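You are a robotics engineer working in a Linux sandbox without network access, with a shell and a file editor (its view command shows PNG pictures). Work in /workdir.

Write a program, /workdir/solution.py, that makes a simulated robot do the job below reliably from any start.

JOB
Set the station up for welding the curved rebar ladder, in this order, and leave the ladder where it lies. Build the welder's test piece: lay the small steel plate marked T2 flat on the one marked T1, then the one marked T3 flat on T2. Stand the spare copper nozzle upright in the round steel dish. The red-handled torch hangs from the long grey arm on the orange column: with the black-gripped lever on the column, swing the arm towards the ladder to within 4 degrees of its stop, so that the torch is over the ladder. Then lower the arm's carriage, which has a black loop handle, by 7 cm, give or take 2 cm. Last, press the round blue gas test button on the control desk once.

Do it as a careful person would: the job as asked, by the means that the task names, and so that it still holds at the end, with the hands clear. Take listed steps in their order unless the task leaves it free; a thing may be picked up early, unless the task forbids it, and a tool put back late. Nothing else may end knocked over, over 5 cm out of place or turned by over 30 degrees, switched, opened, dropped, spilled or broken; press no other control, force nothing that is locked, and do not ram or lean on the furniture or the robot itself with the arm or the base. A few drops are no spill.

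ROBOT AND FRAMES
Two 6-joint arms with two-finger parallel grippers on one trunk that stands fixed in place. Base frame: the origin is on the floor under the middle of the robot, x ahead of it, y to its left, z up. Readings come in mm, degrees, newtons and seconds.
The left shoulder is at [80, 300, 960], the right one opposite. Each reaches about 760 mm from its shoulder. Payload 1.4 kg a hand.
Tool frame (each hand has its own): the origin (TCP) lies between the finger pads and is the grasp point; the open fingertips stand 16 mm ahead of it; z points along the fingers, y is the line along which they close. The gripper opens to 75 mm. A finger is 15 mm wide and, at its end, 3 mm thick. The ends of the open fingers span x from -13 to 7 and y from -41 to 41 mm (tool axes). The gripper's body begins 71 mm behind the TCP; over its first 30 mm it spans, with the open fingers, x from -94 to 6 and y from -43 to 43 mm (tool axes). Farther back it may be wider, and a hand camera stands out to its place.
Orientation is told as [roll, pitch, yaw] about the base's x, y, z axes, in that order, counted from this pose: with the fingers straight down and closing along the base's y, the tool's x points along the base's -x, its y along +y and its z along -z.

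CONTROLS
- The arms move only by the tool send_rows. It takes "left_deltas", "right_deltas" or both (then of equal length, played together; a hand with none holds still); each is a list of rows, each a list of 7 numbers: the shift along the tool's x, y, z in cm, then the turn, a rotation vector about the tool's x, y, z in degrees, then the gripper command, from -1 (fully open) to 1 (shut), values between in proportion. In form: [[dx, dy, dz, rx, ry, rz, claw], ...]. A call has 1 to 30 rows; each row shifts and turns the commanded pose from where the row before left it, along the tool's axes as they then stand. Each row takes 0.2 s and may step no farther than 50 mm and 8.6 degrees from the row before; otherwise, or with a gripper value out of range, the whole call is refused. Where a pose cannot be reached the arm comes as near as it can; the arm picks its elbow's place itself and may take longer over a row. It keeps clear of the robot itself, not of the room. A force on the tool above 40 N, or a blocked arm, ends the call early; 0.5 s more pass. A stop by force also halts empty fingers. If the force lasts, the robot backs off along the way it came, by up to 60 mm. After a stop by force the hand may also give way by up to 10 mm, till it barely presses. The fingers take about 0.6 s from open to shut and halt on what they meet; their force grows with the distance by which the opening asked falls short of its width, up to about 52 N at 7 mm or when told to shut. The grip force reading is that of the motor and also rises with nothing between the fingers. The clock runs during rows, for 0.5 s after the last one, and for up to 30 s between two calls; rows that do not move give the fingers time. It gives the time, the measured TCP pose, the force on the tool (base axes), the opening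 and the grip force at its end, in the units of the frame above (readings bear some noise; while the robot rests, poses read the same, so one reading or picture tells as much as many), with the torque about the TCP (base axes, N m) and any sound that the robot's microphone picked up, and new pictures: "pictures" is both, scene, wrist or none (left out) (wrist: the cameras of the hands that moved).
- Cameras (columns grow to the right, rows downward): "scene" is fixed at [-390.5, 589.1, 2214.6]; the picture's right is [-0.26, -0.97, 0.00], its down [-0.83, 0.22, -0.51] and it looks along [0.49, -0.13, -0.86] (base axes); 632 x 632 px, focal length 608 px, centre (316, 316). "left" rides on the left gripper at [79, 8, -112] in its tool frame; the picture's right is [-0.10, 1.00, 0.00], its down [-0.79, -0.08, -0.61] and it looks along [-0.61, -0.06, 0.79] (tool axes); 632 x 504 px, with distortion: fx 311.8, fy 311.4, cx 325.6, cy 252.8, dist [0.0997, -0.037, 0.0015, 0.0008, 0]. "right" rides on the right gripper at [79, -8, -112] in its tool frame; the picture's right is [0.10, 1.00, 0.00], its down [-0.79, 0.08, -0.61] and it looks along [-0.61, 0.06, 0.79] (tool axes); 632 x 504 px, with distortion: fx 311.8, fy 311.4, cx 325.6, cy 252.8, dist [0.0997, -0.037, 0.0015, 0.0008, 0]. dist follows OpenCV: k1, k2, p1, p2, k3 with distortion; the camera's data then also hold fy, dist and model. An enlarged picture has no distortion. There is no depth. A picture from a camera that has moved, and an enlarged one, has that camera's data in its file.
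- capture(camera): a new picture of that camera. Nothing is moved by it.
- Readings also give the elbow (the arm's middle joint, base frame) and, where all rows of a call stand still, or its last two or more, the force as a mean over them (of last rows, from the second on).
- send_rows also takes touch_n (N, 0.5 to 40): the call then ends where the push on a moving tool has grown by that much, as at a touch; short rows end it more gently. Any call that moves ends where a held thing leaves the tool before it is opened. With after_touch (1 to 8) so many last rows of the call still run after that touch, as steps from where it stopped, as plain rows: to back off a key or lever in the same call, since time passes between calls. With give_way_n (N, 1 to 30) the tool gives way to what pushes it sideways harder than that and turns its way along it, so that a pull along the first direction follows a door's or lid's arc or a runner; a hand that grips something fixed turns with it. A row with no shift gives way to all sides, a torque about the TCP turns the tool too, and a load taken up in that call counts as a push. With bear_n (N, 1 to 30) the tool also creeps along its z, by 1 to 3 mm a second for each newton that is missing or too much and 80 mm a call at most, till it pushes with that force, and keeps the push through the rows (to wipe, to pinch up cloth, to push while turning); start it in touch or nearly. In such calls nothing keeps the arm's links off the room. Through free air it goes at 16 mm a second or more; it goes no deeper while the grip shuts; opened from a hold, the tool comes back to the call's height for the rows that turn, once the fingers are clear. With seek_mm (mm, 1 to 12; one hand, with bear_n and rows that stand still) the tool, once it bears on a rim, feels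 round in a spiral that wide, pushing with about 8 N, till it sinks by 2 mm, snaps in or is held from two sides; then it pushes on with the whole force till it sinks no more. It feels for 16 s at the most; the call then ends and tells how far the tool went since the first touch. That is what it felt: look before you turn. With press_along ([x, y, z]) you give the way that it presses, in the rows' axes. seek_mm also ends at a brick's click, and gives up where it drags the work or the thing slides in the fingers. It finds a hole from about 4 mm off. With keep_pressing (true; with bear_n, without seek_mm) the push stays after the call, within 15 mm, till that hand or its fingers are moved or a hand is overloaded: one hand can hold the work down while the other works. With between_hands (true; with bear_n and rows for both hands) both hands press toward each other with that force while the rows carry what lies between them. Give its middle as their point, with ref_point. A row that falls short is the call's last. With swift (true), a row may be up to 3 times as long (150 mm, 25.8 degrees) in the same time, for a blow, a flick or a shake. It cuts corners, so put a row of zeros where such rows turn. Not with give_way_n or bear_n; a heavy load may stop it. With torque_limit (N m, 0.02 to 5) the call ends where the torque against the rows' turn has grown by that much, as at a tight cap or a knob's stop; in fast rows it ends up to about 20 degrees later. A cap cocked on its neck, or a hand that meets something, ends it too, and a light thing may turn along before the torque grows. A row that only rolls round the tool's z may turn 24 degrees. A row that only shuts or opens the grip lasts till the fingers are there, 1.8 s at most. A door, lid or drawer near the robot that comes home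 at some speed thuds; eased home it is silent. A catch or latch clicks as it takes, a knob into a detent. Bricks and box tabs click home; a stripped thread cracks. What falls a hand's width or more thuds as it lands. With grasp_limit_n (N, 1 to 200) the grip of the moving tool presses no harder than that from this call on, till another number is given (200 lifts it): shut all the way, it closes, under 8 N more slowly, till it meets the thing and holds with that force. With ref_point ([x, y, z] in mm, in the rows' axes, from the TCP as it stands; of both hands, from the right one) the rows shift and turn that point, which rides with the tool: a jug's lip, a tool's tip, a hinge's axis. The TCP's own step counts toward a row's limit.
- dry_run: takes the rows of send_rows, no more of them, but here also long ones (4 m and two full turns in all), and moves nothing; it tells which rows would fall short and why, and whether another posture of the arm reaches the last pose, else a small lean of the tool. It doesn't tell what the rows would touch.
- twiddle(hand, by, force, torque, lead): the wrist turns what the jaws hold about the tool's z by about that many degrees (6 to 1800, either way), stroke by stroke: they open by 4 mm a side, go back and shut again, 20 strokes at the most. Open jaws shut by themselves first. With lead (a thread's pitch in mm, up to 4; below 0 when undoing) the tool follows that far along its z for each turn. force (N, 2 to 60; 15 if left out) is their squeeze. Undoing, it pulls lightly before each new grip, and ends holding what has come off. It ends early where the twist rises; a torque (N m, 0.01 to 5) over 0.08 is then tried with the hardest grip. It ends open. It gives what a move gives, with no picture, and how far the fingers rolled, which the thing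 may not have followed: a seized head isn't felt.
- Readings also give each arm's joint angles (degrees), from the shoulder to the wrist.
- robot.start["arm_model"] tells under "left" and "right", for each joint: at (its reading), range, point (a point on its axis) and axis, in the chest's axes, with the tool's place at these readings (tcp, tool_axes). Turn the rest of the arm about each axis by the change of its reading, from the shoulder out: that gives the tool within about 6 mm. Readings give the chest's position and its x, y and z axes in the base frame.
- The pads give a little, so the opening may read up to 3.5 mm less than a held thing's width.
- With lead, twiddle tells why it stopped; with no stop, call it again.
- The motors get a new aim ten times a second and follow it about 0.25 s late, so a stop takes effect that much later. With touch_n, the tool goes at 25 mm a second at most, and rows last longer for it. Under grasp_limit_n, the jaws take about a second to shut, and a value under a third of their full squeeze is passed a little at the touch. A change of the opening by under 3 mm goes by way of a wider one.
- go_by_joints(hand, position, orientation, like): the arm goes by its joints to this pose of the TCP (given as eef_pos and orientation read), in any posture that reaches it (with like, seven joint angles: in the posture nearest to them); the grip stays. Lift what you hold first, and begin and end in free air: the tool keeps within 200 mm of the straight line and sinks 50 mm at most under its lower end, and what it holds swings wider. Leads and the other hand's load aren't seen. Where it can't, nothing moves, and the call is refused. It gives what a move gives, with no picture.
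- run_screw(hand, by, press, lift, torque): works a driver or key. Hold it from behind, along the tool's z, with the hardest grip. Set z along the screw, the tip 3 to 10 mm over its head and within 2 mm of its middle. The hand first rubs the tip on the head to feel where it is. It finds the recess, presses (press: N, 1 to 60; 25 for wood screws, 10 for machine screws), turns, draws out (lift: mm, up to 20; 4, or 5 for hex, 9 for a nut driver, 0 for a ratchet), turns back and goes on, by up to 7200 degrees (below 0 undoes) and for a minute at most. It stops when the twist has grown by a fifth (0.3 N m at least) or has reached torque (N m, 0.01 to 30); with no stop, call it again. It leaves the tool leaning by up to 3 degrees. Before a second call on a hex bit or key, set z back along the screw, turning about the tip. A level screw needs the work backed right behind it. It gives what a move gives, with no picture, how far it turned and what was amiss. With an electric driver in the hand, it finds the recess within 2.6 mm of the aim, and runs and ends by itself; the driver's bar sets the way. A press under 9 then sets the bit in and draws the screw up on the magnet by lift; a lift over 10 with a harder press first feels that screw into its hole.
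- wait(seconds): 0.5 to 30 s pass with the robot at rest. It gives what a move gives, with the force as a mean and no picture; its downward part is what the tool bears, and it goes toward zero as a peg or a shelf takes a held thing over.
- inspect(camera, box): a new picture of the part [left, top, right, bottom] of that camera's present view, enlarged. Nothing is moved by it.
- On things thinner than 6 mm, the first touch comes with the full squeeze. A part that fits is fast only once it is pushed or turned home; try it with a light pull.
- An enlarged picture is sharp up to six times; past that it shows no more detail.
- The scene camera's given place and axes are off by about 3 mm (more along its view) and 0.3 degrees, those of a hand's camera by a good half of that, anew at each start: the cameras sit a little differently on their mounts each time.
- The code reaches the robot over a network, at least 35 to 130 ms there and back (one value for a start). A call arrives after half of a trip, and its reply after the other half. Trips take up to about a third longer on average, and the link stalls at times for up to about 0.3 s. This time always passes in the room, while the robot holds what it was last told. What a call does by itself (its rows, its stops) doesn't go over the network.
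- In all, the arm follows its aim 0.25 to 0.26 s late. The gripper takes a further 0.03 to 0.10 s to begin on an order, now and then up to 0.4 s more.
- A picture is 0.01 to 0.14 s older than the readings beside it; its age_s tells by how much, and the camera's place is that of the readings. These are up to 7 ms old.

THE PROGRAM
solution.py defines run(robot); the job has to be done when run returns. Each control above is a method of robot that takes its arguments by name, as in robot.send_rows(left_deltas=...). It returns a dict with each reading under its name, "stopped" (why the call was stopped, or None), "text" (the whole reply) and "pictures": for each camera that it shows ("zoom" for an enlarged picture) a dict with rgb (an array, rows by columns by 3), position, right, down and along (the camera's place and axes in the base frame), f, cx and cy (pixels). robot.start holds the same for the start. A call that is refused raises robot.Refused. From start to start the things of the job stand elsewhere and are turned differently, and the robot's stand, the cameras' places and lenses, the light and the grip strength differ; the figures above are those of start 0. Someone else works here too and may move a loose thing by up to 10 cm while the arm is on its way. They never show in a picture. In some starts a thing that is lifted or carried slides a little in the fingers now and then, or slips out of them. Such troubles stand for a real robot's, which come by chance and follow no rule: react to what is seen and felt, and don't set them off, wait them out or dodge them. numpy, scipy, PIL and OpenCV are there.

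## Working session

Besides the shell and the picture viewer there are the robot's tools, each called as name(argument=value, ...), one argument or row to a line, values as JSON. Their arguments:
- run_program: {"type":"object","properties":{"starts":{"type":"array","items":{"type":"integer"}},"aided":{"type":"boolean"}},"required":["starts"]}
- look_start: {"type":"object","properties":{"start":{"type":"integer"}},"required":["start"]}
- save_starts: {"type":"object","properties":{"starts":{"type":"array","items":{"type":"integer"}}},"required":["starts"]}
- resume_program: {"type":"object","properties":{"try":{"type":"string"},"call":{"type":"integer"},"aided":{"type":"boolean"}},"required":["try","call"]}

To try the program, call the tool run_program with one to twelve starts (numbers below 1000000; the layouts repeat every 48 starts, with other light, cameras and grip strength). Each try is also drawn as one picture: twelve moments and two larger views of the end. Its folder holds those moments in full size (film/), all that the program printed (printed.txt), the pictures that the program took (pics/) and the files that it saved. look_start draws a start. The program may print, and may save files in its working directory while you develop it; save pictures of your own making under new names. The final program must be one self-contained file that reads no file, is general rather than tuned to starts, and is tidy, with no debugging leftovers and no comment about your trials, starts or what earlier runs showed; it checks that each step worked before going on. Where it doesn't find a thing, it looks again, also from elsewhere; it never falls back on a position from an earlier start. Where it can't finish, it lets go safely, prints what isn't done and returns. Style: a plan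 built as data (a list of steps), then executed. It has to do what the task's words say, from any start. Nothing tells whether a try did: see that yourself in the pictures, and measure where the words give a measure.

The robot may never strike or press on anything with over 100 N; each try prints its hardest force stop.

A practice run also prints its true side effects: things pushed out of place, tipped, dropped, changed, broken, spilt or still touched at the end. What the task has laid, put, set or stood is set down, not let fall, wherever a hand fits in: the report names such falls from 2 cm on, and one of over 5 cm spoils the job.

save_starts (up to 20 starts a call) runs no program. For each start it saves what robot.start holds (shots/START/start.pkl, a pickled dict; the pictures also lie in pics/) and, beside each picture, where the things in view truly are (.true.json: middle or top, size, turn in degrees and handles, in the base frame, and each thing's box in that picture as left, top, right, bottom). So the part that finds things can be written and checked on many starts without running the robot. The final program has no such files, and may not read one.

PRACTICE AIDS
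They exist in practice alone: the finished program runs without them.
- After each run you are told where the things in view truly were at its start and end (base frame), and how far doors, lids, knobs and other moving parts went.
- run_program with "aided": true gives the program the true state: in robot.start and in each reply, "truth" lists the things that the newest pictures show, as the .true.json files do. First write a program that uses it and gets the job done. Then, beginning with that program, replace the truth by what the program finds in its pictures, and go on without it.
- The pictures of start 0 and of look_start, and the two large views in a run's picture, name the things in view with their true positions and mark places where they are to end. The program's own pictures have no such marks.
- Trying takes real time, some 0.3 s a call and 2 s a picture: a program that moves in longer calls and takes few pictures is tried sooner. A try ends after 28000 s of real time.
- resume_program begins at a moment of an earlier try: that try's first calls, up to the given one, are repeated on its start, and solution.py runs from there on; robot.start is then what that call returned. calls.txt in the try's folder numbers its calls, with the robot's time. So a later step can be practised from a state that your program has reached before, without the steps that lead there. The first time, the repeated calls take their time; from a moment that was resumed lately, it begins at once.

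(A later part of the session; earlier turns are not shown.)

```bash
cd /workdir && ls && cat src/a_base.py src/b_station.py
```

```text
__pycache__
build.sh
cal.py
cal2.py
core.py
dev.py
kin.py
mont.py
pics
reach.py
runs
shots
solution.py
src
start0
t1.py
t2.py
t3.py
t4.py
t5.py
tab.py
v
"""Set the rebar welding station up: test piece, nozzle, torch arm and gas test.

Lengths are in mm, angles in degrees, and poses are 4x4 matrices in the base frame.
"""
import itertools
from collections import namedtuple

import cv2
import numpy as np
from scipy import ndimage
from scipy.optimize import least_squares, minimize
from scipy.spatial.transform import Rotation


class Trouble(Exception):
    """A step cannot go on the way it was begun."""


# ---------------------------------------------------------------- geometry

def shift(x=0.0, y=0.0, z=0.0):
    """Translation; array arguments give a stack of poses."""
    xyz = np.stack(np.broadcast_arrays(x, y, z), -1)
    pose = np.tile(np.eye(4), xyz.shape[:-1] + (1, 1))
    pose[..., :3, 3] = xyz
    return pose


def turn(axis, angle):
    """Rotation about 'x', 'y' or 'z'; an array of angles gives a stack of poses."""
    i, j = {'x': (1, 2), 'y': (2, 0), 'z': (0, 1)}[axis]
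    angle = np.radians(angle)
    pose = np.tile(np.eye(4), np.shape(angle) + (1, 1))
    pose[..., i, i] = pose[..., j, j] = np.cos(angle)
    pose[..., j, i], pose[..., i, j] = np.sin(angle), -np.sin(angle)
    return pose


def flat(x, y, z, yaw=0.0):
    return shift(x, y, z) @ turn('z', yaw)


def from_vector(vector):
    """Pose from a shift and a rotation vector."""
    pose = shift(*vector[:3])
    pose[:3, :3] = Rotation.from_rotvec(vector[3:], degrees=True).as_matrix()
    return pose


def to_vector(pose):
    return np.r_[pose[:3, 3], Rotation.from_matrix(pose[:3, :3]).as_rotvec(degrees=True)]


def inverse(pose):
    return np.linalg.inv(pose)


def apply(pose, points):
    """Points (n, 3) carried by a pose or by each of a stack of poses."""
    return np.asarray(points, float) @ np.swapaxes(pose[..., :3, :3], -1, -2) + pose[..., None, :3, 3]


def place_of(pose):
    return pose[..., :3, 3]


def yaw_of(pose):
    return np.degrees(np.arctan2(pose[..., 1, 0], pose[..., 0, 0]))


def wrap(angle, period=360.0):
    return (angle + period / 2) % period - period / 2


def length(vector):
    return np.linalg.norm(vector, axis=-1)


def apart(a, b):
    """Distance between two poses as seen from above."""
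    return length(a[..., :2, 3] - b[..., :2, 3])


def line(start, end, count):
    return np.linspace(np.array(start, float), np.array(end, float), count)


def grid(*axes):
    """Every combination of the axes' values, one array for each axis."""
    return [values.ravel() for values in np.meshgrid(*axes, indexing='ij')]


# ---------------------------------------------------------------- pictures

class View:
    """A picture with its camera; `valid` masks the pixels that show the room."""

    def __init__(self, picture, pose=None):
        self.rgb = picture['rgb']
        self.focal = np.array([picture['f'], picture.get('fy', picture['f'])])
        self.centre = np.array([picture['cx'], picture['cy']])
        self.dist = picture.get('dist', np.zeros(5))
        self.valid = np.ones(self.rgb.shape[:2], np.uint8)
        self.pose = self.stated_pose(picture) if pose is None else pose

    @staticmethod
    def stated_pose(picture):
        pose = shift(*picture['position'])
        axes = np.column_stack([picture['right'], picture['down'], picture['along']])
        pose[:3, :3] = Rotation.from_matrix(axes).as_matrix()
        return pose

    @property
    def eye(self):
        return place_of(self.pose)

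    def project(self, points, pose=None):
        """Pixel (column, row) of each point; what is far out of view lands outside the picture."""
        pose = self.pose if pose is None else pose
        local = (np.asarray(points, float) - place_of(pose)) @ pose[:3, :3]
        depth = np.maximum(local[..., 2], 1e-3)
        x, y = np.clip(local[..., 0] / depth, -1.3, 1.3), np.clip(local[..., 1] / depth, -1.3, 1.3)
        k1, k2, p1, p2, k3 = self.dist
        r = x * x + y * y
        gain = 1 + r * (k1 + r * (k2 + r * k3))
        bent = np.stack([x * gain + 2 * p1 * x * y + p2 * (r + 2 * x * x),
                         y * gain + 2 * p2 * x * y + p1 * (r + 2 * y * y)], -1)
        return np.where(local[..., 2:] > 1, bent * self.focal + self.centre - 0.5, -1e3)

    def sample(self, image, points):
        """The image's values at the points (zero outside it)."""
        pixels = self.project(points).astype(np.float32)
        rows = pixels.reshape(-1, pixels.shape[-2], 2)
        values = np.concatenate([cv2.remap(image, rows[i:i + 30000], None, cv2.INTER_LINEAR)
                                 for i in range(0, len(rows), 30000)])
        return values.reshape(pixels.shape[:-1] + image.shape[2:])

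    def sees(self, points):
        return self.sample(self.valid.astype(np.float32), points) > 0.99

    def grain(self, point):
        """How many mm a pixel spans at the point."""
        return length(point - self.eye) / self.focal[0]


def blur(image, sigma):
    return cv2.GaussianBlur(image.astype(np.float32), (0, 0), sigma)


def ramp(value, low, high):
    return np.clip((value - low) / (high - low), 0, 1)


def balanced(view):
    """The picture scaled so that its light grey surfaces come out as (1, 1, 1)."""
    rgb = view.rgb.astype(np.float32) + 1
    pixels = rgb[view.valid > 0]
    greys = pixels[pixels.min(1) > 0.7 * pixels.max(1)]
    greys = greys if len(greys) > 100 else pixels
    return rgb / np.median(greys[greys.sum(1) >= np.median(greys.sum(1))], 0)


def colour_maps(view):
    """How well each pixel matches each of the colours found on the station, from 0 to 1."""
    rgb = balanced(view)
    hue, saturation, value = cv2.split(cv2.cvtColor(rgb, cv2.COLOR_RGB2HSV))
    vivid = ramp(saturation, 0.25, 0.45) * ramp(value, 0.15, 0.3)
    slopes = [cv2.Sobel(blur(np.log(rgb), 0.7), -1, dx, 1 - dx) / 8 for dx in (0, 1)]

    def near(centre, width):
        return vivid * ramp(-abs(wrap(hue - centre)), -width - 6, -width)

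    maps = dict(orange=near(15, 9) * ramp(saturation, 0.5, 0.65), green=near(130, 28), blue=near(220, 14),
                red=near(356, 8), yellow=near(50, 10), copper=near(24, 12), black=ramp(-value, -0.45, -0.3),
                pale=ramp(value, 0.7, 0.9) * (1 - vivid),
                edge=ramp(np.sqrt(sum(s * s for s in slopes).sum(2)), 0.015, 0.08))
    return {name: (image * view.valid).astype(np.float32) for name, image in maps.items()}


# ---------------------------------------------------------------- the station
# Its frame: origin on the floor under the column, x across the table away from its front edge.

TABLE_Z, DESK_Z, BUTTON_Z = 900.0, 920.0, 935.0
TABLE_FRONT, TABLE_LEFT, TABLE_RIGHT, WORK_DEPTH = 28.0, -289.0, -1440.0, 540.0
TABLE_OUTLINE = np.array([(TABLE_FRONT, TABLE_LEFT), (362, TABLE_LEFT), (620, -260), (620, -1700), (420, -1700),
                          (312, TABLE_RIGHT), (TABLE_FRONT, TABLE_RIGHT)], np.float32)
GAS_BUTTON = (-254, -234, BUTTON_Z)

# What the station looks like: colour, weight and the points that show it.
LANDMARKS = [
    ('green', 6, [(-162, -234, 932)]),
    ('blue', 5, [(-254, -234, 932), (-254, -144, 938)]),
    ('red', 3, [(-530, -144, 938), (-620, -228, 962)]),
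    ('yellow', 1, [(-620 + 22 * c, -228 + 22 * s, DESK_Z) for c, s in ((1, 0), (0, 1), (-1, 0), (0, -1))]),
    ('black', 2, [(-162, -144, 932), (-346, -144, 932), (-438, -144, 932), (-438, -234, 930)]),
    ('pale', 0.4, [(x, y, DESK_Z) for x in (-208, -300, -392, -484, -570) for y in (-200, -250)]),
    ('orange', 0.5, np.r_[line((0, 0, 650), (0, 0, 950), 5), line((-320, -82, 1020), (-650, -82, 1020), 5),
                          line((330, -90, 1030), (520, -140, 1030), 5)]),
    ('black', 0.5, line((590, -1260, TABLE_Z), (610, -1390, TABLE_Z), 4)),
    ('edge', 0.3, np.r_[line((TABLE_FRONT, -330, TABLE_Z), (TABLE_FRONT, -1400, TABLE_Z), 24),
                        line((70, TABLE_LEFT, TABLE_Z), (330, TABLE_LEFT, TABLE_Z), 6),
                        line((70, TABLE_RIGHT, TABLE_Z), (290, TABLE_RIGHT, TABLE_Z), 6),
                        line((-140, -284, DESK_Z), (-650, -284, DESK_Z), 10),
                        line((-114, -90, DESK_Z), (-114, -270, DESK_Z), 5)]),
]


def find_station(views):
    """The station's pose that best explains the views, or None if none stands out."""
    cell, span = 10, 240
    maps = [colour_maps(view) for view in views]
    x, y = np.meshgrid(*[np.arange(-span, span) * cell] * 2, indexing='ij')
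    marks, layers = [], {}
    for colour, weight, points in LANDMARKS:
        for point in points:
            key = colour, round(point[2] / 10) * 10
            if key not in layers:
                plane = np.dstack([x, y, np.full(x.shape, key[1])])
                layers[key] = np.max([view.sample(cv2.dilate(blur(m[colour], 0.8), np.ones((3, 3))), plane)
                                      for view, m in zip(views, maps)], 0)
            marks.append((weight, point, layers[key]))
    reach, found = 130, []
    for yaw in np.arange(-180, 180, 1.5):
        total = np.zeros((2 * reach, 2 * reach), np.float32)
        for weight, point, layer in marks:
            i, j = np.round(apply(turn('z', yaw), [point])[0, :2] / cell).astype(int) + span - reach
            part = layer[max(i, 0):i + 2 * reach, max(j, 0):j + 2 * reach]
            total[max(-i, 0):, max(-j, 0):][:part.shape[0], :part.shape[1]] += weight * part
        i, j = np.unravel_index(total.argmax(), total.shape)
        found.append((total[i, j], (i - reach) * cell, (j - reach) * cell, yaw))
    score, *best = max(found)
    rival = max(f[0] for f in found if abs(wrap(f[3] - best[2])) > 20)
    if score < rival + 4:
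        return None

    for sigma in (2.5, 1.2):
        soft = [{colour: blur(image, sigma) for colour, image in m.items()} for m in maps]

        def misfit(p):
            pose = flat(p[0], p[1], 0, p[2])
            return -sum(weight * view.sample(m[colour], apply(pose, points)).sum()
                        for view, m in zip(views, soft) for colour, weight, points in LANDMARKS)

        simplex = np.r_[[best], best + np.diag([6, 6, 0.6])]
        best = minimize(misfit, best, method='Nelder-Mead', options=dict(initial_simplex=simplex, xatol=0.02)).x
    return flat(best[0], best[1], 0, best[2])
```

```bash
cd /workdir && cat src/c_arm.py
```

```text
# ---------------------------------------------------------------- the arms

UPPER_ARM, FOREARM, STRAIGHT_ELBOW, WRIST, HAND, CRANK = 264.0, 252.24, 13.76, 73.9, 166.6, 44.0
JOINT_LOW = np.array([-148, -88, STRAIGHT_ELBOW + 4, -88, 2, -118.0])
JOINT_HIGH = np.array([173, 118, 175, 88, 178, 118.0])
FULL_OPENING = 75.0
FINGERTIP = shift(7, 0, 16)

# What the readings leave out, as standard deviations: six joint offsets, three sags,
# the arm's base pose and the camera's mount. Play in the joints changes with every move.
DOUBT = np.r_[0.8, 1.5, 2, 3, 2.5, 2, 1.2, 1.2, 0.8, 15, 15, 10, 0.4, 0.4, 0.4, 0.8, 0.8, 0.8, 0.17, 0.17, 0.17]
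PLAY = np.r_[0.07, 0.07, 0.1, 0.12, 0.12, 0.12, np.zeros(3), 0.4, 0.4, 0.4, np.zeros(9)]


def finger_points(side, opening):
    """Points on the outline of one finger, in the tool frame."""
    levels = [(16, -5, 3), (7, -13, 5.5), (-4, -22, 9), (-18, -34, 14), (-34, -52, 19), (-50, -94, 25)]
    return np.array([(x, side * (opening / 2 + y), z) for z, back, thickness in levels
                     for x in (7, (7 + back) / 2, back) for y in (0, thickness)])


def hand_spheres(opening):
    """Spheres (x, y, z, radius) that outline the hand, in the tool frame."""
    fingers = [(*point, 0) for side in (-1, 1) for point in finger_points(side, opening)]
    rail = max(opening / 2 + 17, 36)
    rails = [(x, y, -64, 10) for x in (-2, -44, -86) for y in (-rail, 0, rail)]
    return np.array(fingers + rails + [(-44, 0, -100, 38), (-44, 0, -135, 33), (40, 0, -116, 9), (85, 0, -121, 17)])


class Arm:
    """One arm: its kinematics, an estimate of where it truly is, and its moves."""

    def __init__(self, robot, side):
        self.robot, self.side, self.sign = robot, side, 1 if side == 'left' else -1
        chest = robot.start['chest position']
        self.base = shift(chest[0] + 60, chest[1] + 300 * self.sign, chest[2])
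        self.error, self.doubt = np.zeros(len(DOUBT)), np.diag(DOUBT ** 2)
        self.calibrated = False
        self.grip = -1.0
        self.note(robot.start)
        self.mount = inverse(self.read_pose) @ View.stated_pose(robot.start['pictures'][side])
        self.command, self.aim, self.trim = self.read_pose, self.joints, np.zeros(6)
        self.in_step = True

    def note(self, reply):
        def reading(name):
            return np.array(reply[f'{self.side}_{name}'], float)

        roll, pitch, yaw = reading('orientation')
        self.read_pose = flat(*reading('eef_pos'), yaw) @ turn('y', pitch) @ turn('x', roll) @ turn('y', 180)
        self.joints = np.delete(reading('joint angles'), 2)
        self.opening, self.force = float(reading('grip_width')), reading('contact_force')

    def links(self, q):
        """Frames of the shoulder, elbow, wrist, hand and TCP for joint angles (..., 6)."""
        shoulder = self.base @ turn('z', -self.sign * q[..., 0]) @ shift(20) @ turn('y', q[..., 1])
        elbow = shoulder @ shift(z=UPPER_ARM) @ turn('y', q[..., 2] - STRAIGHT_ELBOW)
        wrist = elbow @ shift(z=FOREARM) @ turn('y', q[..., 3] + STRAIGHT_ELBOW)
        hand = wrist @ shift(z=WRIST) @ turn('x', self.sign * (90 - q[..., 4]))
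        return shoulder, elbow, wrist, hand, hand @ turn('z', -self.sign * q[..., 5]) @ shift(CRANK, 0, HAND)

    def solve(self, pose):
        """Joint angles of the ideal arm for TCP poses; NaN where they are too far away."""
        hand = inverse(self.base) @ pose @ shift(-CRANK, 0, -HAND)
        azimuth = np.degrees(np.arctan2(hand[..., 1, 3], hand[..., 0, 3]))
        hand = shift(-20) @ turn('z', -azimuth) @ hand
        pitch = np.degrees(np.arctan2(hand[..., 0, 2], hand[..., 2, 2])) % 360
        sideways = np.degrees(np.arcsin(np.clip(-hand[..., 1, 2], -1, 1)))
        roll = yaw_of(turn('x', -sideways) @ turn('y', -pitch) @ hand)
        x = hand[..., 0, 3] - WRIST * np.sin(np.radians(pitch))
        z = hand[..., 2, 3] - WRIST * np.cos(np.radians(pitch))
        cosine = (x * x + z * z - UPPER_ARM ** 2 - FOREARM ** 2) / (2 * UPPER_ARM * FOREARM)
        bend = np.arccos(np.where(abs(cosine) <= 1, cosine, np.nan))
        lean = np.degrees(np.arctan2(x, z) - np.arctan2(FOREARM * np.sin(bend), UPPER_ARM + FOREARM * np.cos(bend)))
        elbow = np.degrees(bend) + STRAIGHT_ELBOW
        return np.stack([-self.sign * azimuth, lean, elbow, pitch - lean - elbow,
                         90 - self.sign * sideways, -self.sign * roll], -1)

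    @staticmethod
    def offsets(q, error):
        """True minus read joint angles: constant offsets and the sag under the links' weight."""
        upper, fore, hand = np.moveaxis(np.sin(np.radians(np.cumsum(q[..., 1:4], -1))), -1, 0)
        none = np.zeros_like(upper)
        levers = np.stack([none, 0.55 * upper + 0.35 * fore + 0.1 * hand, 0.7 * fore + 0.3 * hand, hand, none, none], -1)
        return error[:6] + levers * np.r_[0, error[6:9], 0, 0]

    def drift(self, error):
        """How the true base lies against the stated one."""
        return self.base @ from_vector(error[9:15]) @ inverse(self.base)

    def true_links(self, q, error=None):
        error = self.error if error is None else error
        drift = self.drift(error)
        return [drift @ link for link in self.links(q + self.offsets(q, error))]

    def true_pose(self, error=None):
        return self.true_links(self.joints, error)[-1] @ inverse(self.links(self.joints)[-1]) @ self.read_pose

    def camera_pose(self, error=None):
        error = self.error if error is None else error
        return self.true_pose(error) @ self.mount @ from_vector(error[15:])

    def joints_for(self, pose):
        """Readings at which the TCP truly has these poses."""
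        true = self.solve(inverse(self.drift(self.error)) @ pose)
        return true - self.offsets(true - self.offsets(true, self.error), self.error)

    def slack(self, q):
        """Degrees left to the nearest joint limit or to the stretched elbow; negative out of reach."""
        true_bend = (q + self.offsets(q, self.error))[..., 2] - JOINT_LOW[2]
        return np.nan_to_num(np.minimum(np.minimum(q - JOINT_LOW, JOINT_HIGH - q).min(-1), true_bend), nan=-90)

    def spheres(self, q, opening):
        """Centres (..., n, 3) and radii (n) of spheres that outline the arm and its hand."""
        shoulder, elbow, wrist, hand, tool = self.true_links(q)
        parts = [(tool, hand_spheres(opening)), (hand, np.array([(0, 0, 0, 36), (45, 0, 0, 38)])),
                 (wrist, np.array([(0, 0, 0, 46)])), (elbow, line((0, 0, 0, 50), (0, 0, 200, 40), 5)),
                 (shoulder, line((0, 0, 100, 42), (0, 0, 210, 42), 3))]
        return (np.concatenate([apply(frame, balls[:, :3]) for frame, balls in parts], -2),
                np.concatenate([balls[:, 3] for _, balls in parts]))

    def learn(self, misfit, doubt):
        """The error estimate and its covariance after one picture; misfit(camera pose) is in pixels."""
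        weight = np.linalg.cholesky(np.linalg.inv(doubt)).T

        def residuals(error):
            off = misfit(self.camera_pose(error))
            return np.r_[off / (1 + off * off) ** 0.25, weight @ (error - self.error)]

        fit = least_squares(residuals, self.error, x_scale=DOUBT, max_nfev=25)
        return fit.x, np.linalg.inv(fit.jac.T @ fit.jac)

    def view(self):
        """A new picture from the hand's camera, with the hand itself masked out."""
        view = View(self.robot.capture(camera=self.side)['pictures'][self.side], self.camera_pose())
        view.valid = self.free_pixels(view, self.opening)
        return view

    def free_pixels(self, view, opening, load=()):
        """Mask of the camera's pixels that neither the hand nor its load (points, tool frame) covers."""
        mask = np.ones(view.rgb.shape[:2], np.uint8)
        body = np.column_stack(grid(np.linspace(-94, 6, 5), np.linspace(-66, 66, 7), (-54, -75)))
        for points in (finger_points(-1, opening), finger_points(1, opening), body, load):
            if len(points):
                cv2.fillConvexPoly(mask, cv2.convexHull(view.project(points, self.mount).astype(np.int32)), 0)
        mask[:, :2] = 0
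        return cv2.erode(mask, np.ones((13, 13)))

    def send(self, aims, pace, rest=0, **options):
        """Drive through joint aims at `pace` mm a row. Returns why the move stopped, or None."""
        rows, start = [], self.aim
        for aim in aims:
            aim = np.clip(aim + self.trim, JOINT_LOW + 0.3, JOINT_HIGH - 0.3)
            for count in itertools.count(1):
                poses = np.r_[[self.command], self.links(line(start, aim, count + 1)[1:])[-1]]
                steps = np.array([to_vector(step) for step in inverse(poses[:-1]) @ poses[1:]])
                if length(steps[:, :3]).max() <= pace and length(steps[:, 3:]).max() <= min(7.5, pace / 3 + 1):
                    break
            rows += np.c_[steps[:, :3] / 10, steps[:, 3:], np.full(count, self.grip)].tolist()
            self.command, start = poses[-1], aim
        self.aim = start
        rows += [[0, 0, 0, 0, 0, 0, self.grip]] * rest
        for first in range(0, len(rows), 30):
            reply = self.robot.send_rows(**{f'{self.side}_deltas': rows[first:first + 30]}, **options)
            self.note(reply)
            self.reply = reply
            if reply['stopped']:
                self.lose_step()
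                return reply['stopped']
        return None

    def lose_step(self):
        """After a stop the commanded pose is only known to lie near the reading."""
        self.aim, self.trim, self.in_step = self.joints, np.zeros(6), False
        self.command = self.links(self.aim)[-1]

    def set_opening(self, opening):
        self.grip = float(np.clip(1 - 2 * opening / FULL_OPENING, -1, 1))
        return self.send([], 0, rest=3)

    def glide(self, poses, pace=12, **options):
        """Move the TCP along straight lines through true poses."""
        start, way = self.true_links(self.aim - self.trim)[-1], []
        for pose in poses:
            way += between(start, pose, pace)
            start = pose
        aims = self.joints_for(np.array(way))
        if np.isnan(aims).any() or self.slack(aims).min() < -3:
            raise Trouble(f'the {self.side} hand cannot reach along its way')
        return self.send(aims, pace * 1.3, **options)

    def settle(self, pose, within=1.0):
        """Push the aim past the joints' friction until the TCP truly rests at the pose."""
        goal = self.joints_for(pose)
        for _ in range(7):
            off = to_vector(inverse(pose) @ self.true_pose())
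            if length(off[:3]) < within and length(off[3:]) < within:
                break
            self.trim = np.clip(self.trim + 0.8 * (goal - self.joints), -2.5, 2.5)
            self.send([goal], 10)


def between(start, end, pace):
    """Poses along the straight way from start (left out) to end."""
    swing = to_vector(inverse(start) @ end)[3:]
    way = place_of(end) - place_of(start)
    count = int(max(length(way) / pace, length(swing) / (pace / 4 + 0.5))) + 1
    return [shift(*way * part) @ start @ from_vector(np.r_[0, 0, 0, swing * part])
            for part in np.arange(1, count + 1) / count]


def tool_pose(yaw, lean, roll=0.0):
    """Fingers down, leaning `lean` towards `yaw`, with the fingertips' lower corner at the origin."""
    return turn('z', yaw) @ turn('y', 180 - lean) @ turn('z', roll) @ inverse(FINGERTIP)
```

```bash
cd /workdir && cat src/d_vision.py; cat build.sh; cat t5.py; cat tab.py
```

```text
# ---------------------------------------------------------------- the table's top as a reference

class TableMap:
    """The marks on the table as the scene camera sees them; a hand's picture is located by them."""

    def __init__(self, station, views):
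        x, y = np.meshgrid(np.arange(TABLE_FRONT, 620), np.arange(TABLE_RIGHT, TABLE_LEFT), indexing='ij')
        self.points = apply(station, np.dstack([x, y, np.full(x.shape, TABLE_Z)]))
        layers = [self.marks(view, self.points) for view in views]
        count = sum(bare.astype(np.float32) for _, bare in layers)
        self.image, self.bare = sum(marks for marks, _ in layers) / np.maximum(count, 1), count > 0

    @staticmethod
    def marks(view, points):
        """Fine contrast of the table at the points, and where its bare top is seen."""
        seen = view.sees(points)
        grey = view.sample(blur(view.rgb[..., 1:].mean(2), 0.6), points)
        level = np.percentile(grey[seen], 60) if seen.any() else 255
        bare = cv2.erode((seen & (grey > 0.55 * level)).astype(np.uint8), np.ones((7, 7))).astype(np.float32)
        fine, coarse = (blur(np.log(grey + 5) * bare, s) / (blur(bare, s) + 1e-6) for s in (1.2, 7))
        return np.clip(fine - coarse, -0.05, 0.05) * bare, bare > 0

    def match(self, view, search):
        """Pairs of table points and pixels that show the same marks and agree with each other."""
        half, pad = 22, 22 + search
        marks, bare = self.marks(view, self.points)
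        image = np.pad(self.image, pad)
        cells, moves = [], []
        for i, j in zip(*grid(np.arange(half, bare.shape[0] - half, 16), np.arange(half, bare.shape[1] - half, 16))):
            patch = np.s_[i - half:i + half, j - half:j + half]
            sight = view.eye - self.points[i, j]
            if length(sight) > 560 or sight[2] < 0.3 * length(sight) or bare[patch].mean() < 0.85:
                continue
            fit = cv2.matchTemplate(image[i:i + 2 * pad, j:j + 2 * pad], marks[patch], cv2.TM_CCOEFF_NORMED)
            a, b = np.unravel_index(fit.argmax(), fit.shape)
            if fit[a, b] > 0.45 and 0 < a < 2 * search and 0 < b < 2 * search:
                cells.append((i, j))
                moves.append((a + vertex(*fit[a - 1:a + 2, b]) - search, b + vertex(*fit[a, b - 1:b + 2]) - search))
        if len(cells) < 10:
            return None
        cells, moves = np.array(cells), np.array(moves)
        _, agree = cv2.findHomography(np.float32(cells), np.float32(cells + moves), cv2.RANSAC, 1 + search / 40)
        agree = np.zeros(len(cells), bool) if agree is None else agree.ravel() > 0
        if agree.sum() < (10 if search < 30 else 16):
            return None
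        seen = self.points[tuple(cells[agree].T)]
        steps = np.array([self.points[1, 0], self.points[0, 1]]) - self.points[0, 0]
        return seen + moves[agree] @ steps, view.project(seen)

    def locate(self, arm, view):
        """Improve the arm's calibration and the view's pose; False if the marks are not recognised."""
        doubt = arm.doubt + np.diag(PLAY ** 2)
        for searches in ([(12, 4)] if arm.calibrated else []) + [(75, 10, 4)]:
            for search in searches:
                pairs = self.match(view, search)
                if pairs is None:
                    break
                learnt = arm.learn(lambda pose: (view.project(pairs[0], pose) - pairs[1]).ravel(), doubt)
                view.pose = arm.camera_pose(learnt[0])
            if pairs is not None and np.median(length(view.project(pairs[0]) - pairs[1])) < 1.2:
                (arm.error, arm.doubt), arm.calibrated = learnt, True
                return True
            view.pose = arm.camera_pose()
        return False


def vertex(before, top, after):
    """Where between three samples their parabola peaks."""
    return np.clip(0.5 * (before - after) / np.minimum(before - 2 * top + after, -1e-9), -0.5, 0.5)


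# ---------------------------------------------------------------- fitting outlines

Fit = namedtuple('Fit', 'pose support shown')
ON_TABLE, AT_ANY_HEIGHT, IN_SPACE = (0, 1, 5), (0, 1, 2, 5), (0, 1, 2, 3, 4, 5)


def stretch(start, end, dark_left):
    """Samples (point, tangent, flag) along an edge; the flag tells that its left is the darker side."""
    start, end = np.array(start, float), np.array(end, float)
    count = max(int(length(end - start) / 3), 1)
    return [np.r_[start + (end - start) * (k + 0.5) / count, (end - start) / length(end - start), dark_left]
            for k in range(count)]


def fit_outline(view, image, outline, pose, free, spans):
    """Move a thing until its outline(pose, view) lies on the image's edges, searching `spans` mm."""
    for span in spans:
        samples = np.array(outline(pose, view))
        points = apply(pose, samples[:, :3])
        shown = view.sees(points)
        if shown.sum() < 10:
            return Fit(pose, 0.0, 0.0)
        samples, pixels = samples[shown], view.project(points[shown])
        along = view.project(apply(pose, samples[:, :3] + samples[:, 3:6])) - pixels
        right = np.c_[-along[:, 1], along[:, 0]] / (length(along)[:, None] + 1e-9)
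        reach = max(span / view.grain(place_of(pose)), 2.5)
        steps = np.arange(-round(2 * reach) - 2, round(2 * reach) + 3) / 2
        across = (pixels[:, None] + steps[:, None] * right[:, None]).astype(np.float32)
        profile = cv2.remap(image, across, None, cv2.INTER_LINEAR, borderMode=cv2.BORDER_REPLICATE)
        slope = np.gradient(profile, axis=1) * 2
        slope = np.where(samples[:, 6:] > 0, slope, abs(slope))
        best = (np.tanh(slope / 0.3) * (1 - 0.5 * (steps / steps[-1]) ** 2))[:, 1:-1].argmax(1) + 1
        around = [slope[np.arange(len(best)), best + k] for k in (-1, 0, 1)]
        target, strength = steps[best] + vertex(*around) / 2, ramp(around[1], 0.006, 0.03)

        def moved(change):
            vector = np.zeros(6)
            vector[list(free)] = change
            return pose @ from_vector(vector)

        def misses(change):
            return ((view.project(apply(moved(change), samples[:, :3])) - pixels) * right).sum(1) - target

        change = least_squares(lambda c: np.r_[misses(c) * strength, c * 0.1 * min(reach / span, 1)],
                               np.zeros(len(free)), loss='cauchy', f_scale=max(reach / 4, 0.7), max_nfev=15).x
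        support = np.mean(strength * (abs(misses(change)) < max(1.2, 0.4 * reach)))
        pose = moved(change)
    return Fit(pose, support, shown.mean())


def log_grey(view):
    return blur(np.log(view.rgb.mean(2) + 12), 0.8)


def patch_of_table(centre, reach, z, cell):
    """A square grid of points at height z."""
    steps = np.arange(-reach, reach + cell, cell)
    x, y = np.meshgrid(centre[0] + steps, centre[1] + steps, indexing='ij')
    return np.dstack([x, y, np.full(x.shape, z)])


def search_outline(view, samples, centre, reach, z, yaws, count):
    """The best `count` poses, within reach of the centre, for a level outline at height z."""
    cell, border = 2.0, int(length(samples[:, :2]).max() / 2) + 2
    points = patch_of_table(centre, reach + border * cell, z, cell)
    seen = cv2.erode(view.sees(points).astype(np.uint8), np.ones((3, 3))) > 0
    image = blur(view.sample(blur(log_grey(view), max(0.8 / view.grain(np.r_[centre[:2], z]), 0.3)), points), 0.6)
    down, right = np.gradient(image)
    size = len(points) - 2 * border
    best, best_yaw = np.zeros((size, size), np.float32), np.zeros((size, size))
    layers = {}
    for yaw in yaws:
        turned = turn('z', yaw)
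        total = np.zeros((size, size), np.float32)
        for point, tangent in zip(apply(turned, samples[:, :3]), apply(turned, samples[:, 3:6])):
            heading = round(np.degrees(np.arctan2(tangent[1], tangent[0])) / 6) % 30
            if heading not in layers:
                c, s = np.cos(np.radians(6 * heading)), np.sin(np.radians(6 * heading))
                contrast = np.maximum(abs(s * down - c * right) - abs(c * down + s * right), 0)
                layers[heading] = np.where(seen, np.tanh(contrast / 0.05), 0.3).astype(np.float32)
            i, j = np.round(point[:2] / cell).astype(int) + border
            total += layers[heading][i:i + size, j:j + size]
        best_yaw[total > best] = yaw
        best = np.maximum(best, total)
    peaks = np.argwhere((best == ndimage.maximum_filter(best, 9)) & (best > 0.38 * len(samples)))
    peaks = sorted(peaks, key=lambda p: -best[tuple(p)])[:count]
    return [flat(*points[i + border, j + border], best_yaw[i, j]) for i, j in peaks]


# ---------------------------------------------------------------- the plates
# A plate's frame lies in the middle of its underside, x along its length.

PLATE = np.array([70.0, 45.0, 10.0])
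PLATE_CORNERS = np.array([(x * PLATE[0] / 2, y * PLATE[1] / 2, z) for z in (0, PLATE[2])
                          for x, y in ((-1, -1), (1, -1), (1, 1), (-1, 1))])
LETTER_T = [[(-29.7, 13), (-20.3, 13)], [(-25, 13), (-25, 1.4)]]
DIGITS = {
    'T1': [[(-16.5, 11), (-13, 13), (-13, 1.4)], [(-16.5, 1.4), (-9.4, 1.4)]],
    'T2': [[(-16.5, 10.6), (-15.3, 12.6), (-13, 13.1), (-10.8, 12.4), (-10, 10.3), (-11, 8), (-15.5, 3.8),
            (-16.7, 1.4), (-9.6, 1.4)]],
    'T3': [[(-16.5, 10.8), (-15, 12.7), (-13, 13.1), (-10.8, 12.4), (-10.1, 10.5), (-11.2, 8.2), (-14, 7.5),
            (-11, 6.8), (-9.8, 4.5), (-10.8, 2), (-13.2, 1.2), (-15.6, 2), (-16.8, 3.8)]],
}
Sighting = namedtuple('Sighting', 'fit mark')


def plate_outline(pose, view):
    eye = apply(inverse(pose), [view.eye])[0]
    samples = []
    for a, b in ((0, 1), (1, 2), (2, 3), (3, 0)):
        low, high = PLATE_CORNERS[[a, b]], PLATE_CORNERS[[a + 4, b + 4]]
        facing = np.cross(low[1] - low[0], [0, 0, 1]) @ (eye - low[0]) / length(low[1] - low[0]) / length(eye)
        if facing > 0.3 * view.grain(place_of(pose)):
            samples += stretch(*low, True) + stretch(*high[::-1], True)
        else:
            samples += stretch(*high, False)
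    return samples


def read_mark(view, pose):
    """The mark on the plate at this pose, or None where it cannot be read."""
    x, y = np.meshgrid(np.arange(-34, -4, 0.5), np.arange(-3.5, 18, 0.5))
    sigma = np.hypot(0.8, 1.6 * view.grain(place_of(pose)))

    def drawn(strokes):
        image = np.zeros((4 * x.shape[0], 4 * x.shape[1]), np.float32)
        cv2.polylines(image, [np.int32((np.array(s) - (-34.25, -3.75)) * 8) for s in strokes], False, 1, 20)
        return blur(cv2.resize(image, x.shape[::-1], interpolation=cv2.INTER_AREA), sigma)[4:-4, 4:-4]

    readings = []
    for end in (0, 180):
        points = apply(pose @ turn('z', end), np.dstack([x, y, np.full(x.shape, PLATE[2])]))
        if view.sees(points).mean() > 0.9:
            image = view.sample(np.log(view.rgb[..., :2].mean(2, dtype=np.float32) + 12), points)
            image = image - blur(cv2.morphologyEx(image, cv2.MORPH_OPEN, np.ones((13, 13))), 2)
            readings += [(cv2.matchTemplate(image, drawn(LETTER_T + digit), cv2.TM_CCOEFF_NORMED).max(), mark)
                         for mark, digit in DIGITS.items()]
    readings.sort(reverse=True)
    return readings[0][1] if readings and readings[0][0] > max(0.75, readings[1][0] + 0.04) else None


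def find_plates(view, centre, reach, z=TABLE_Z):
    """The plates seen lying at height z within reach of the centre."""
    top = np.array([s for k in range(4) for s in stretch(PLATE_CORNERS[k], PLATE_CORNERS[(k + 1) % 4], False)])
    image, found = log_grey(view), []
    for pose in search_outline(view, top[::2], centre, reach, z + PLATE[2], np.arange(0, 180, 4), 8):
        pose = pose @ shift(z=-PLATE[2])
        fit = fit_outline(view, image, plate_outline, pose, ON_TABLE, (5, 3, 1.5))
        if fit.support > 0.5 and fit.shown > 0.55:
            mark = read_mark(view, fit.pose)
            if mark or fit.support > 0.8:
                found.append(Sighting(fit, mark))
    found.sort(key=lambda seen: -seen.fit.support - bool(seen.mark))
    return [seen for k, seen in enumerate(found) if all(apart(seen.fit.pose, f.fit.pose) > 35 for f in found[:k])]
#!/bin/bash
# build.sh [extra files]: concatenates the parts
cd /workdir; cat src/[a-y]_*.py > core.py; cat core.py "$@" > solution.py
from core import *
import pickle,time,sys
from t2 import stat
class Rb: pass
for run in sys.argv[1:]:
    st,zs,log=pickle.load(open(f'runs/006_start{run}/log.pkl','rb'))
    rb=Rb();rb.start=st
    S=find_station([View(st['pictures']['scene'])])
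    t=time.time();M=TableMap(S,[View(z) for z in zs]);print('map',time.time()-t)
    cs=[t for t in st['truth'] if 'coupon' in t['name']];mid=np.mean([c['centre'] for c in cs],0)
    ref={}
    for z in zs:
        for s in find_plates(View(z),mid,250):
            if s.mark: ref.setdefault(s.mark,s.fit.pose)
    print({k:to_vector(v).round(1)[[0,1,5]].tolist() for k,v in ref.items()})
    A={h:Arm(rb,h) for h in('left','right')}
    for h,q,r in log:
        a=A[h];a.note(r);rb.capture=lambda camera:r
        v=a.view();p0=a.true_pose();t=time.time();ok=M.locate(a,v);t=time.time()-t
        d=to_vector(inverse(p0)@a.true_pose())
        t1=time.time();fs=find_plates(v,mid,250);t1=time.time()-t1
        o=''
        for s in fs:
            k=min(ref,key=lambda k:apart(ref[k],s.fit.pose));e=to_vector(inverse(ref[k])@s.fit.pose)
            o+=f" {s.mark}{'' if s.mark==k else '!'+k}:{apart(ref[k],s.fit.pose):.1f},{wrap(e[5],180):.0f},{s.fit.support:.2f}"
        print(h[0],int(ok),f'{t:.1f} {t1:.1f}',length(d[:3]).round(1),length(d[3:]).round(2),o)
    for h in A: print(A[h].error.round(1).tolist())
import pickle,json,glob,numpy as np,os
def things(s):
    th={}
    for c in ['scene','left','right']:
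        t=json.load(open(f'shots/{s}/pics/000_{c}.true.json'))['things']
        for x in t:
            key=(x['name'],tuple(x['centre']))
            if key not in th: th[key]=x
    return list(th.values())
def station(s):
    th=things(s)
    lv=[x for x in th if x['name']=='torch swing lever']
    bt=[x for x in th if x['name']=='gas test button']
    if not lv or not bt: return None
    p=np.array(lv[0]['pivot'][:2]);b=np.array(bt[0]['centre'][:2])
    v=b-p
    yaw=np.arctan2(v[1],v[0])-np.arctan2(725-959,18-272)
    return p,yaw
if __name__=='__main__':
  names=set()
  for s in sorted(map(int,os.listdir('shots'))):
    d=pickle.load(open(f'shots/{s}/start.pkl','rb'))
    st=station(s); th=things(s)
    names|={x['name'] for x in th}
    if st is None: print(s,'none');continue
    p,yaw=st
    R=np.array([[np.cos(yaw),np.sin(yaw)],[-np.sin(yaw),np.cos(yaw)]])
    f=lambda x:(R@(np.array(x[:2])-p)).round().astype(int).tolist()
    lv=[x for x in th if x['name']=='torch swing lever'][0]
    cr=[x for x in th if x['name']=='torch lift carriage']
    print(s,p,round(np.degrees(yaw)),lv['now'],cr[0]['now'] if cr else None,'C',[f(x['centre']) for x in th if 'coupon' in x['name']],'N',[f(x['centre'])+[x['tilt']] for x in th if 'nozzle' in x['name']],'D',[f(x['centre']) for x in th if 'dish' in x['name']],'B',[f(x['centre']) for x in th if 'brush' in x['name']],np.round(d['left_eef_pos']).astype(int),np.round(d['right_eef_pos']).astype(int))
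  print(names)
```

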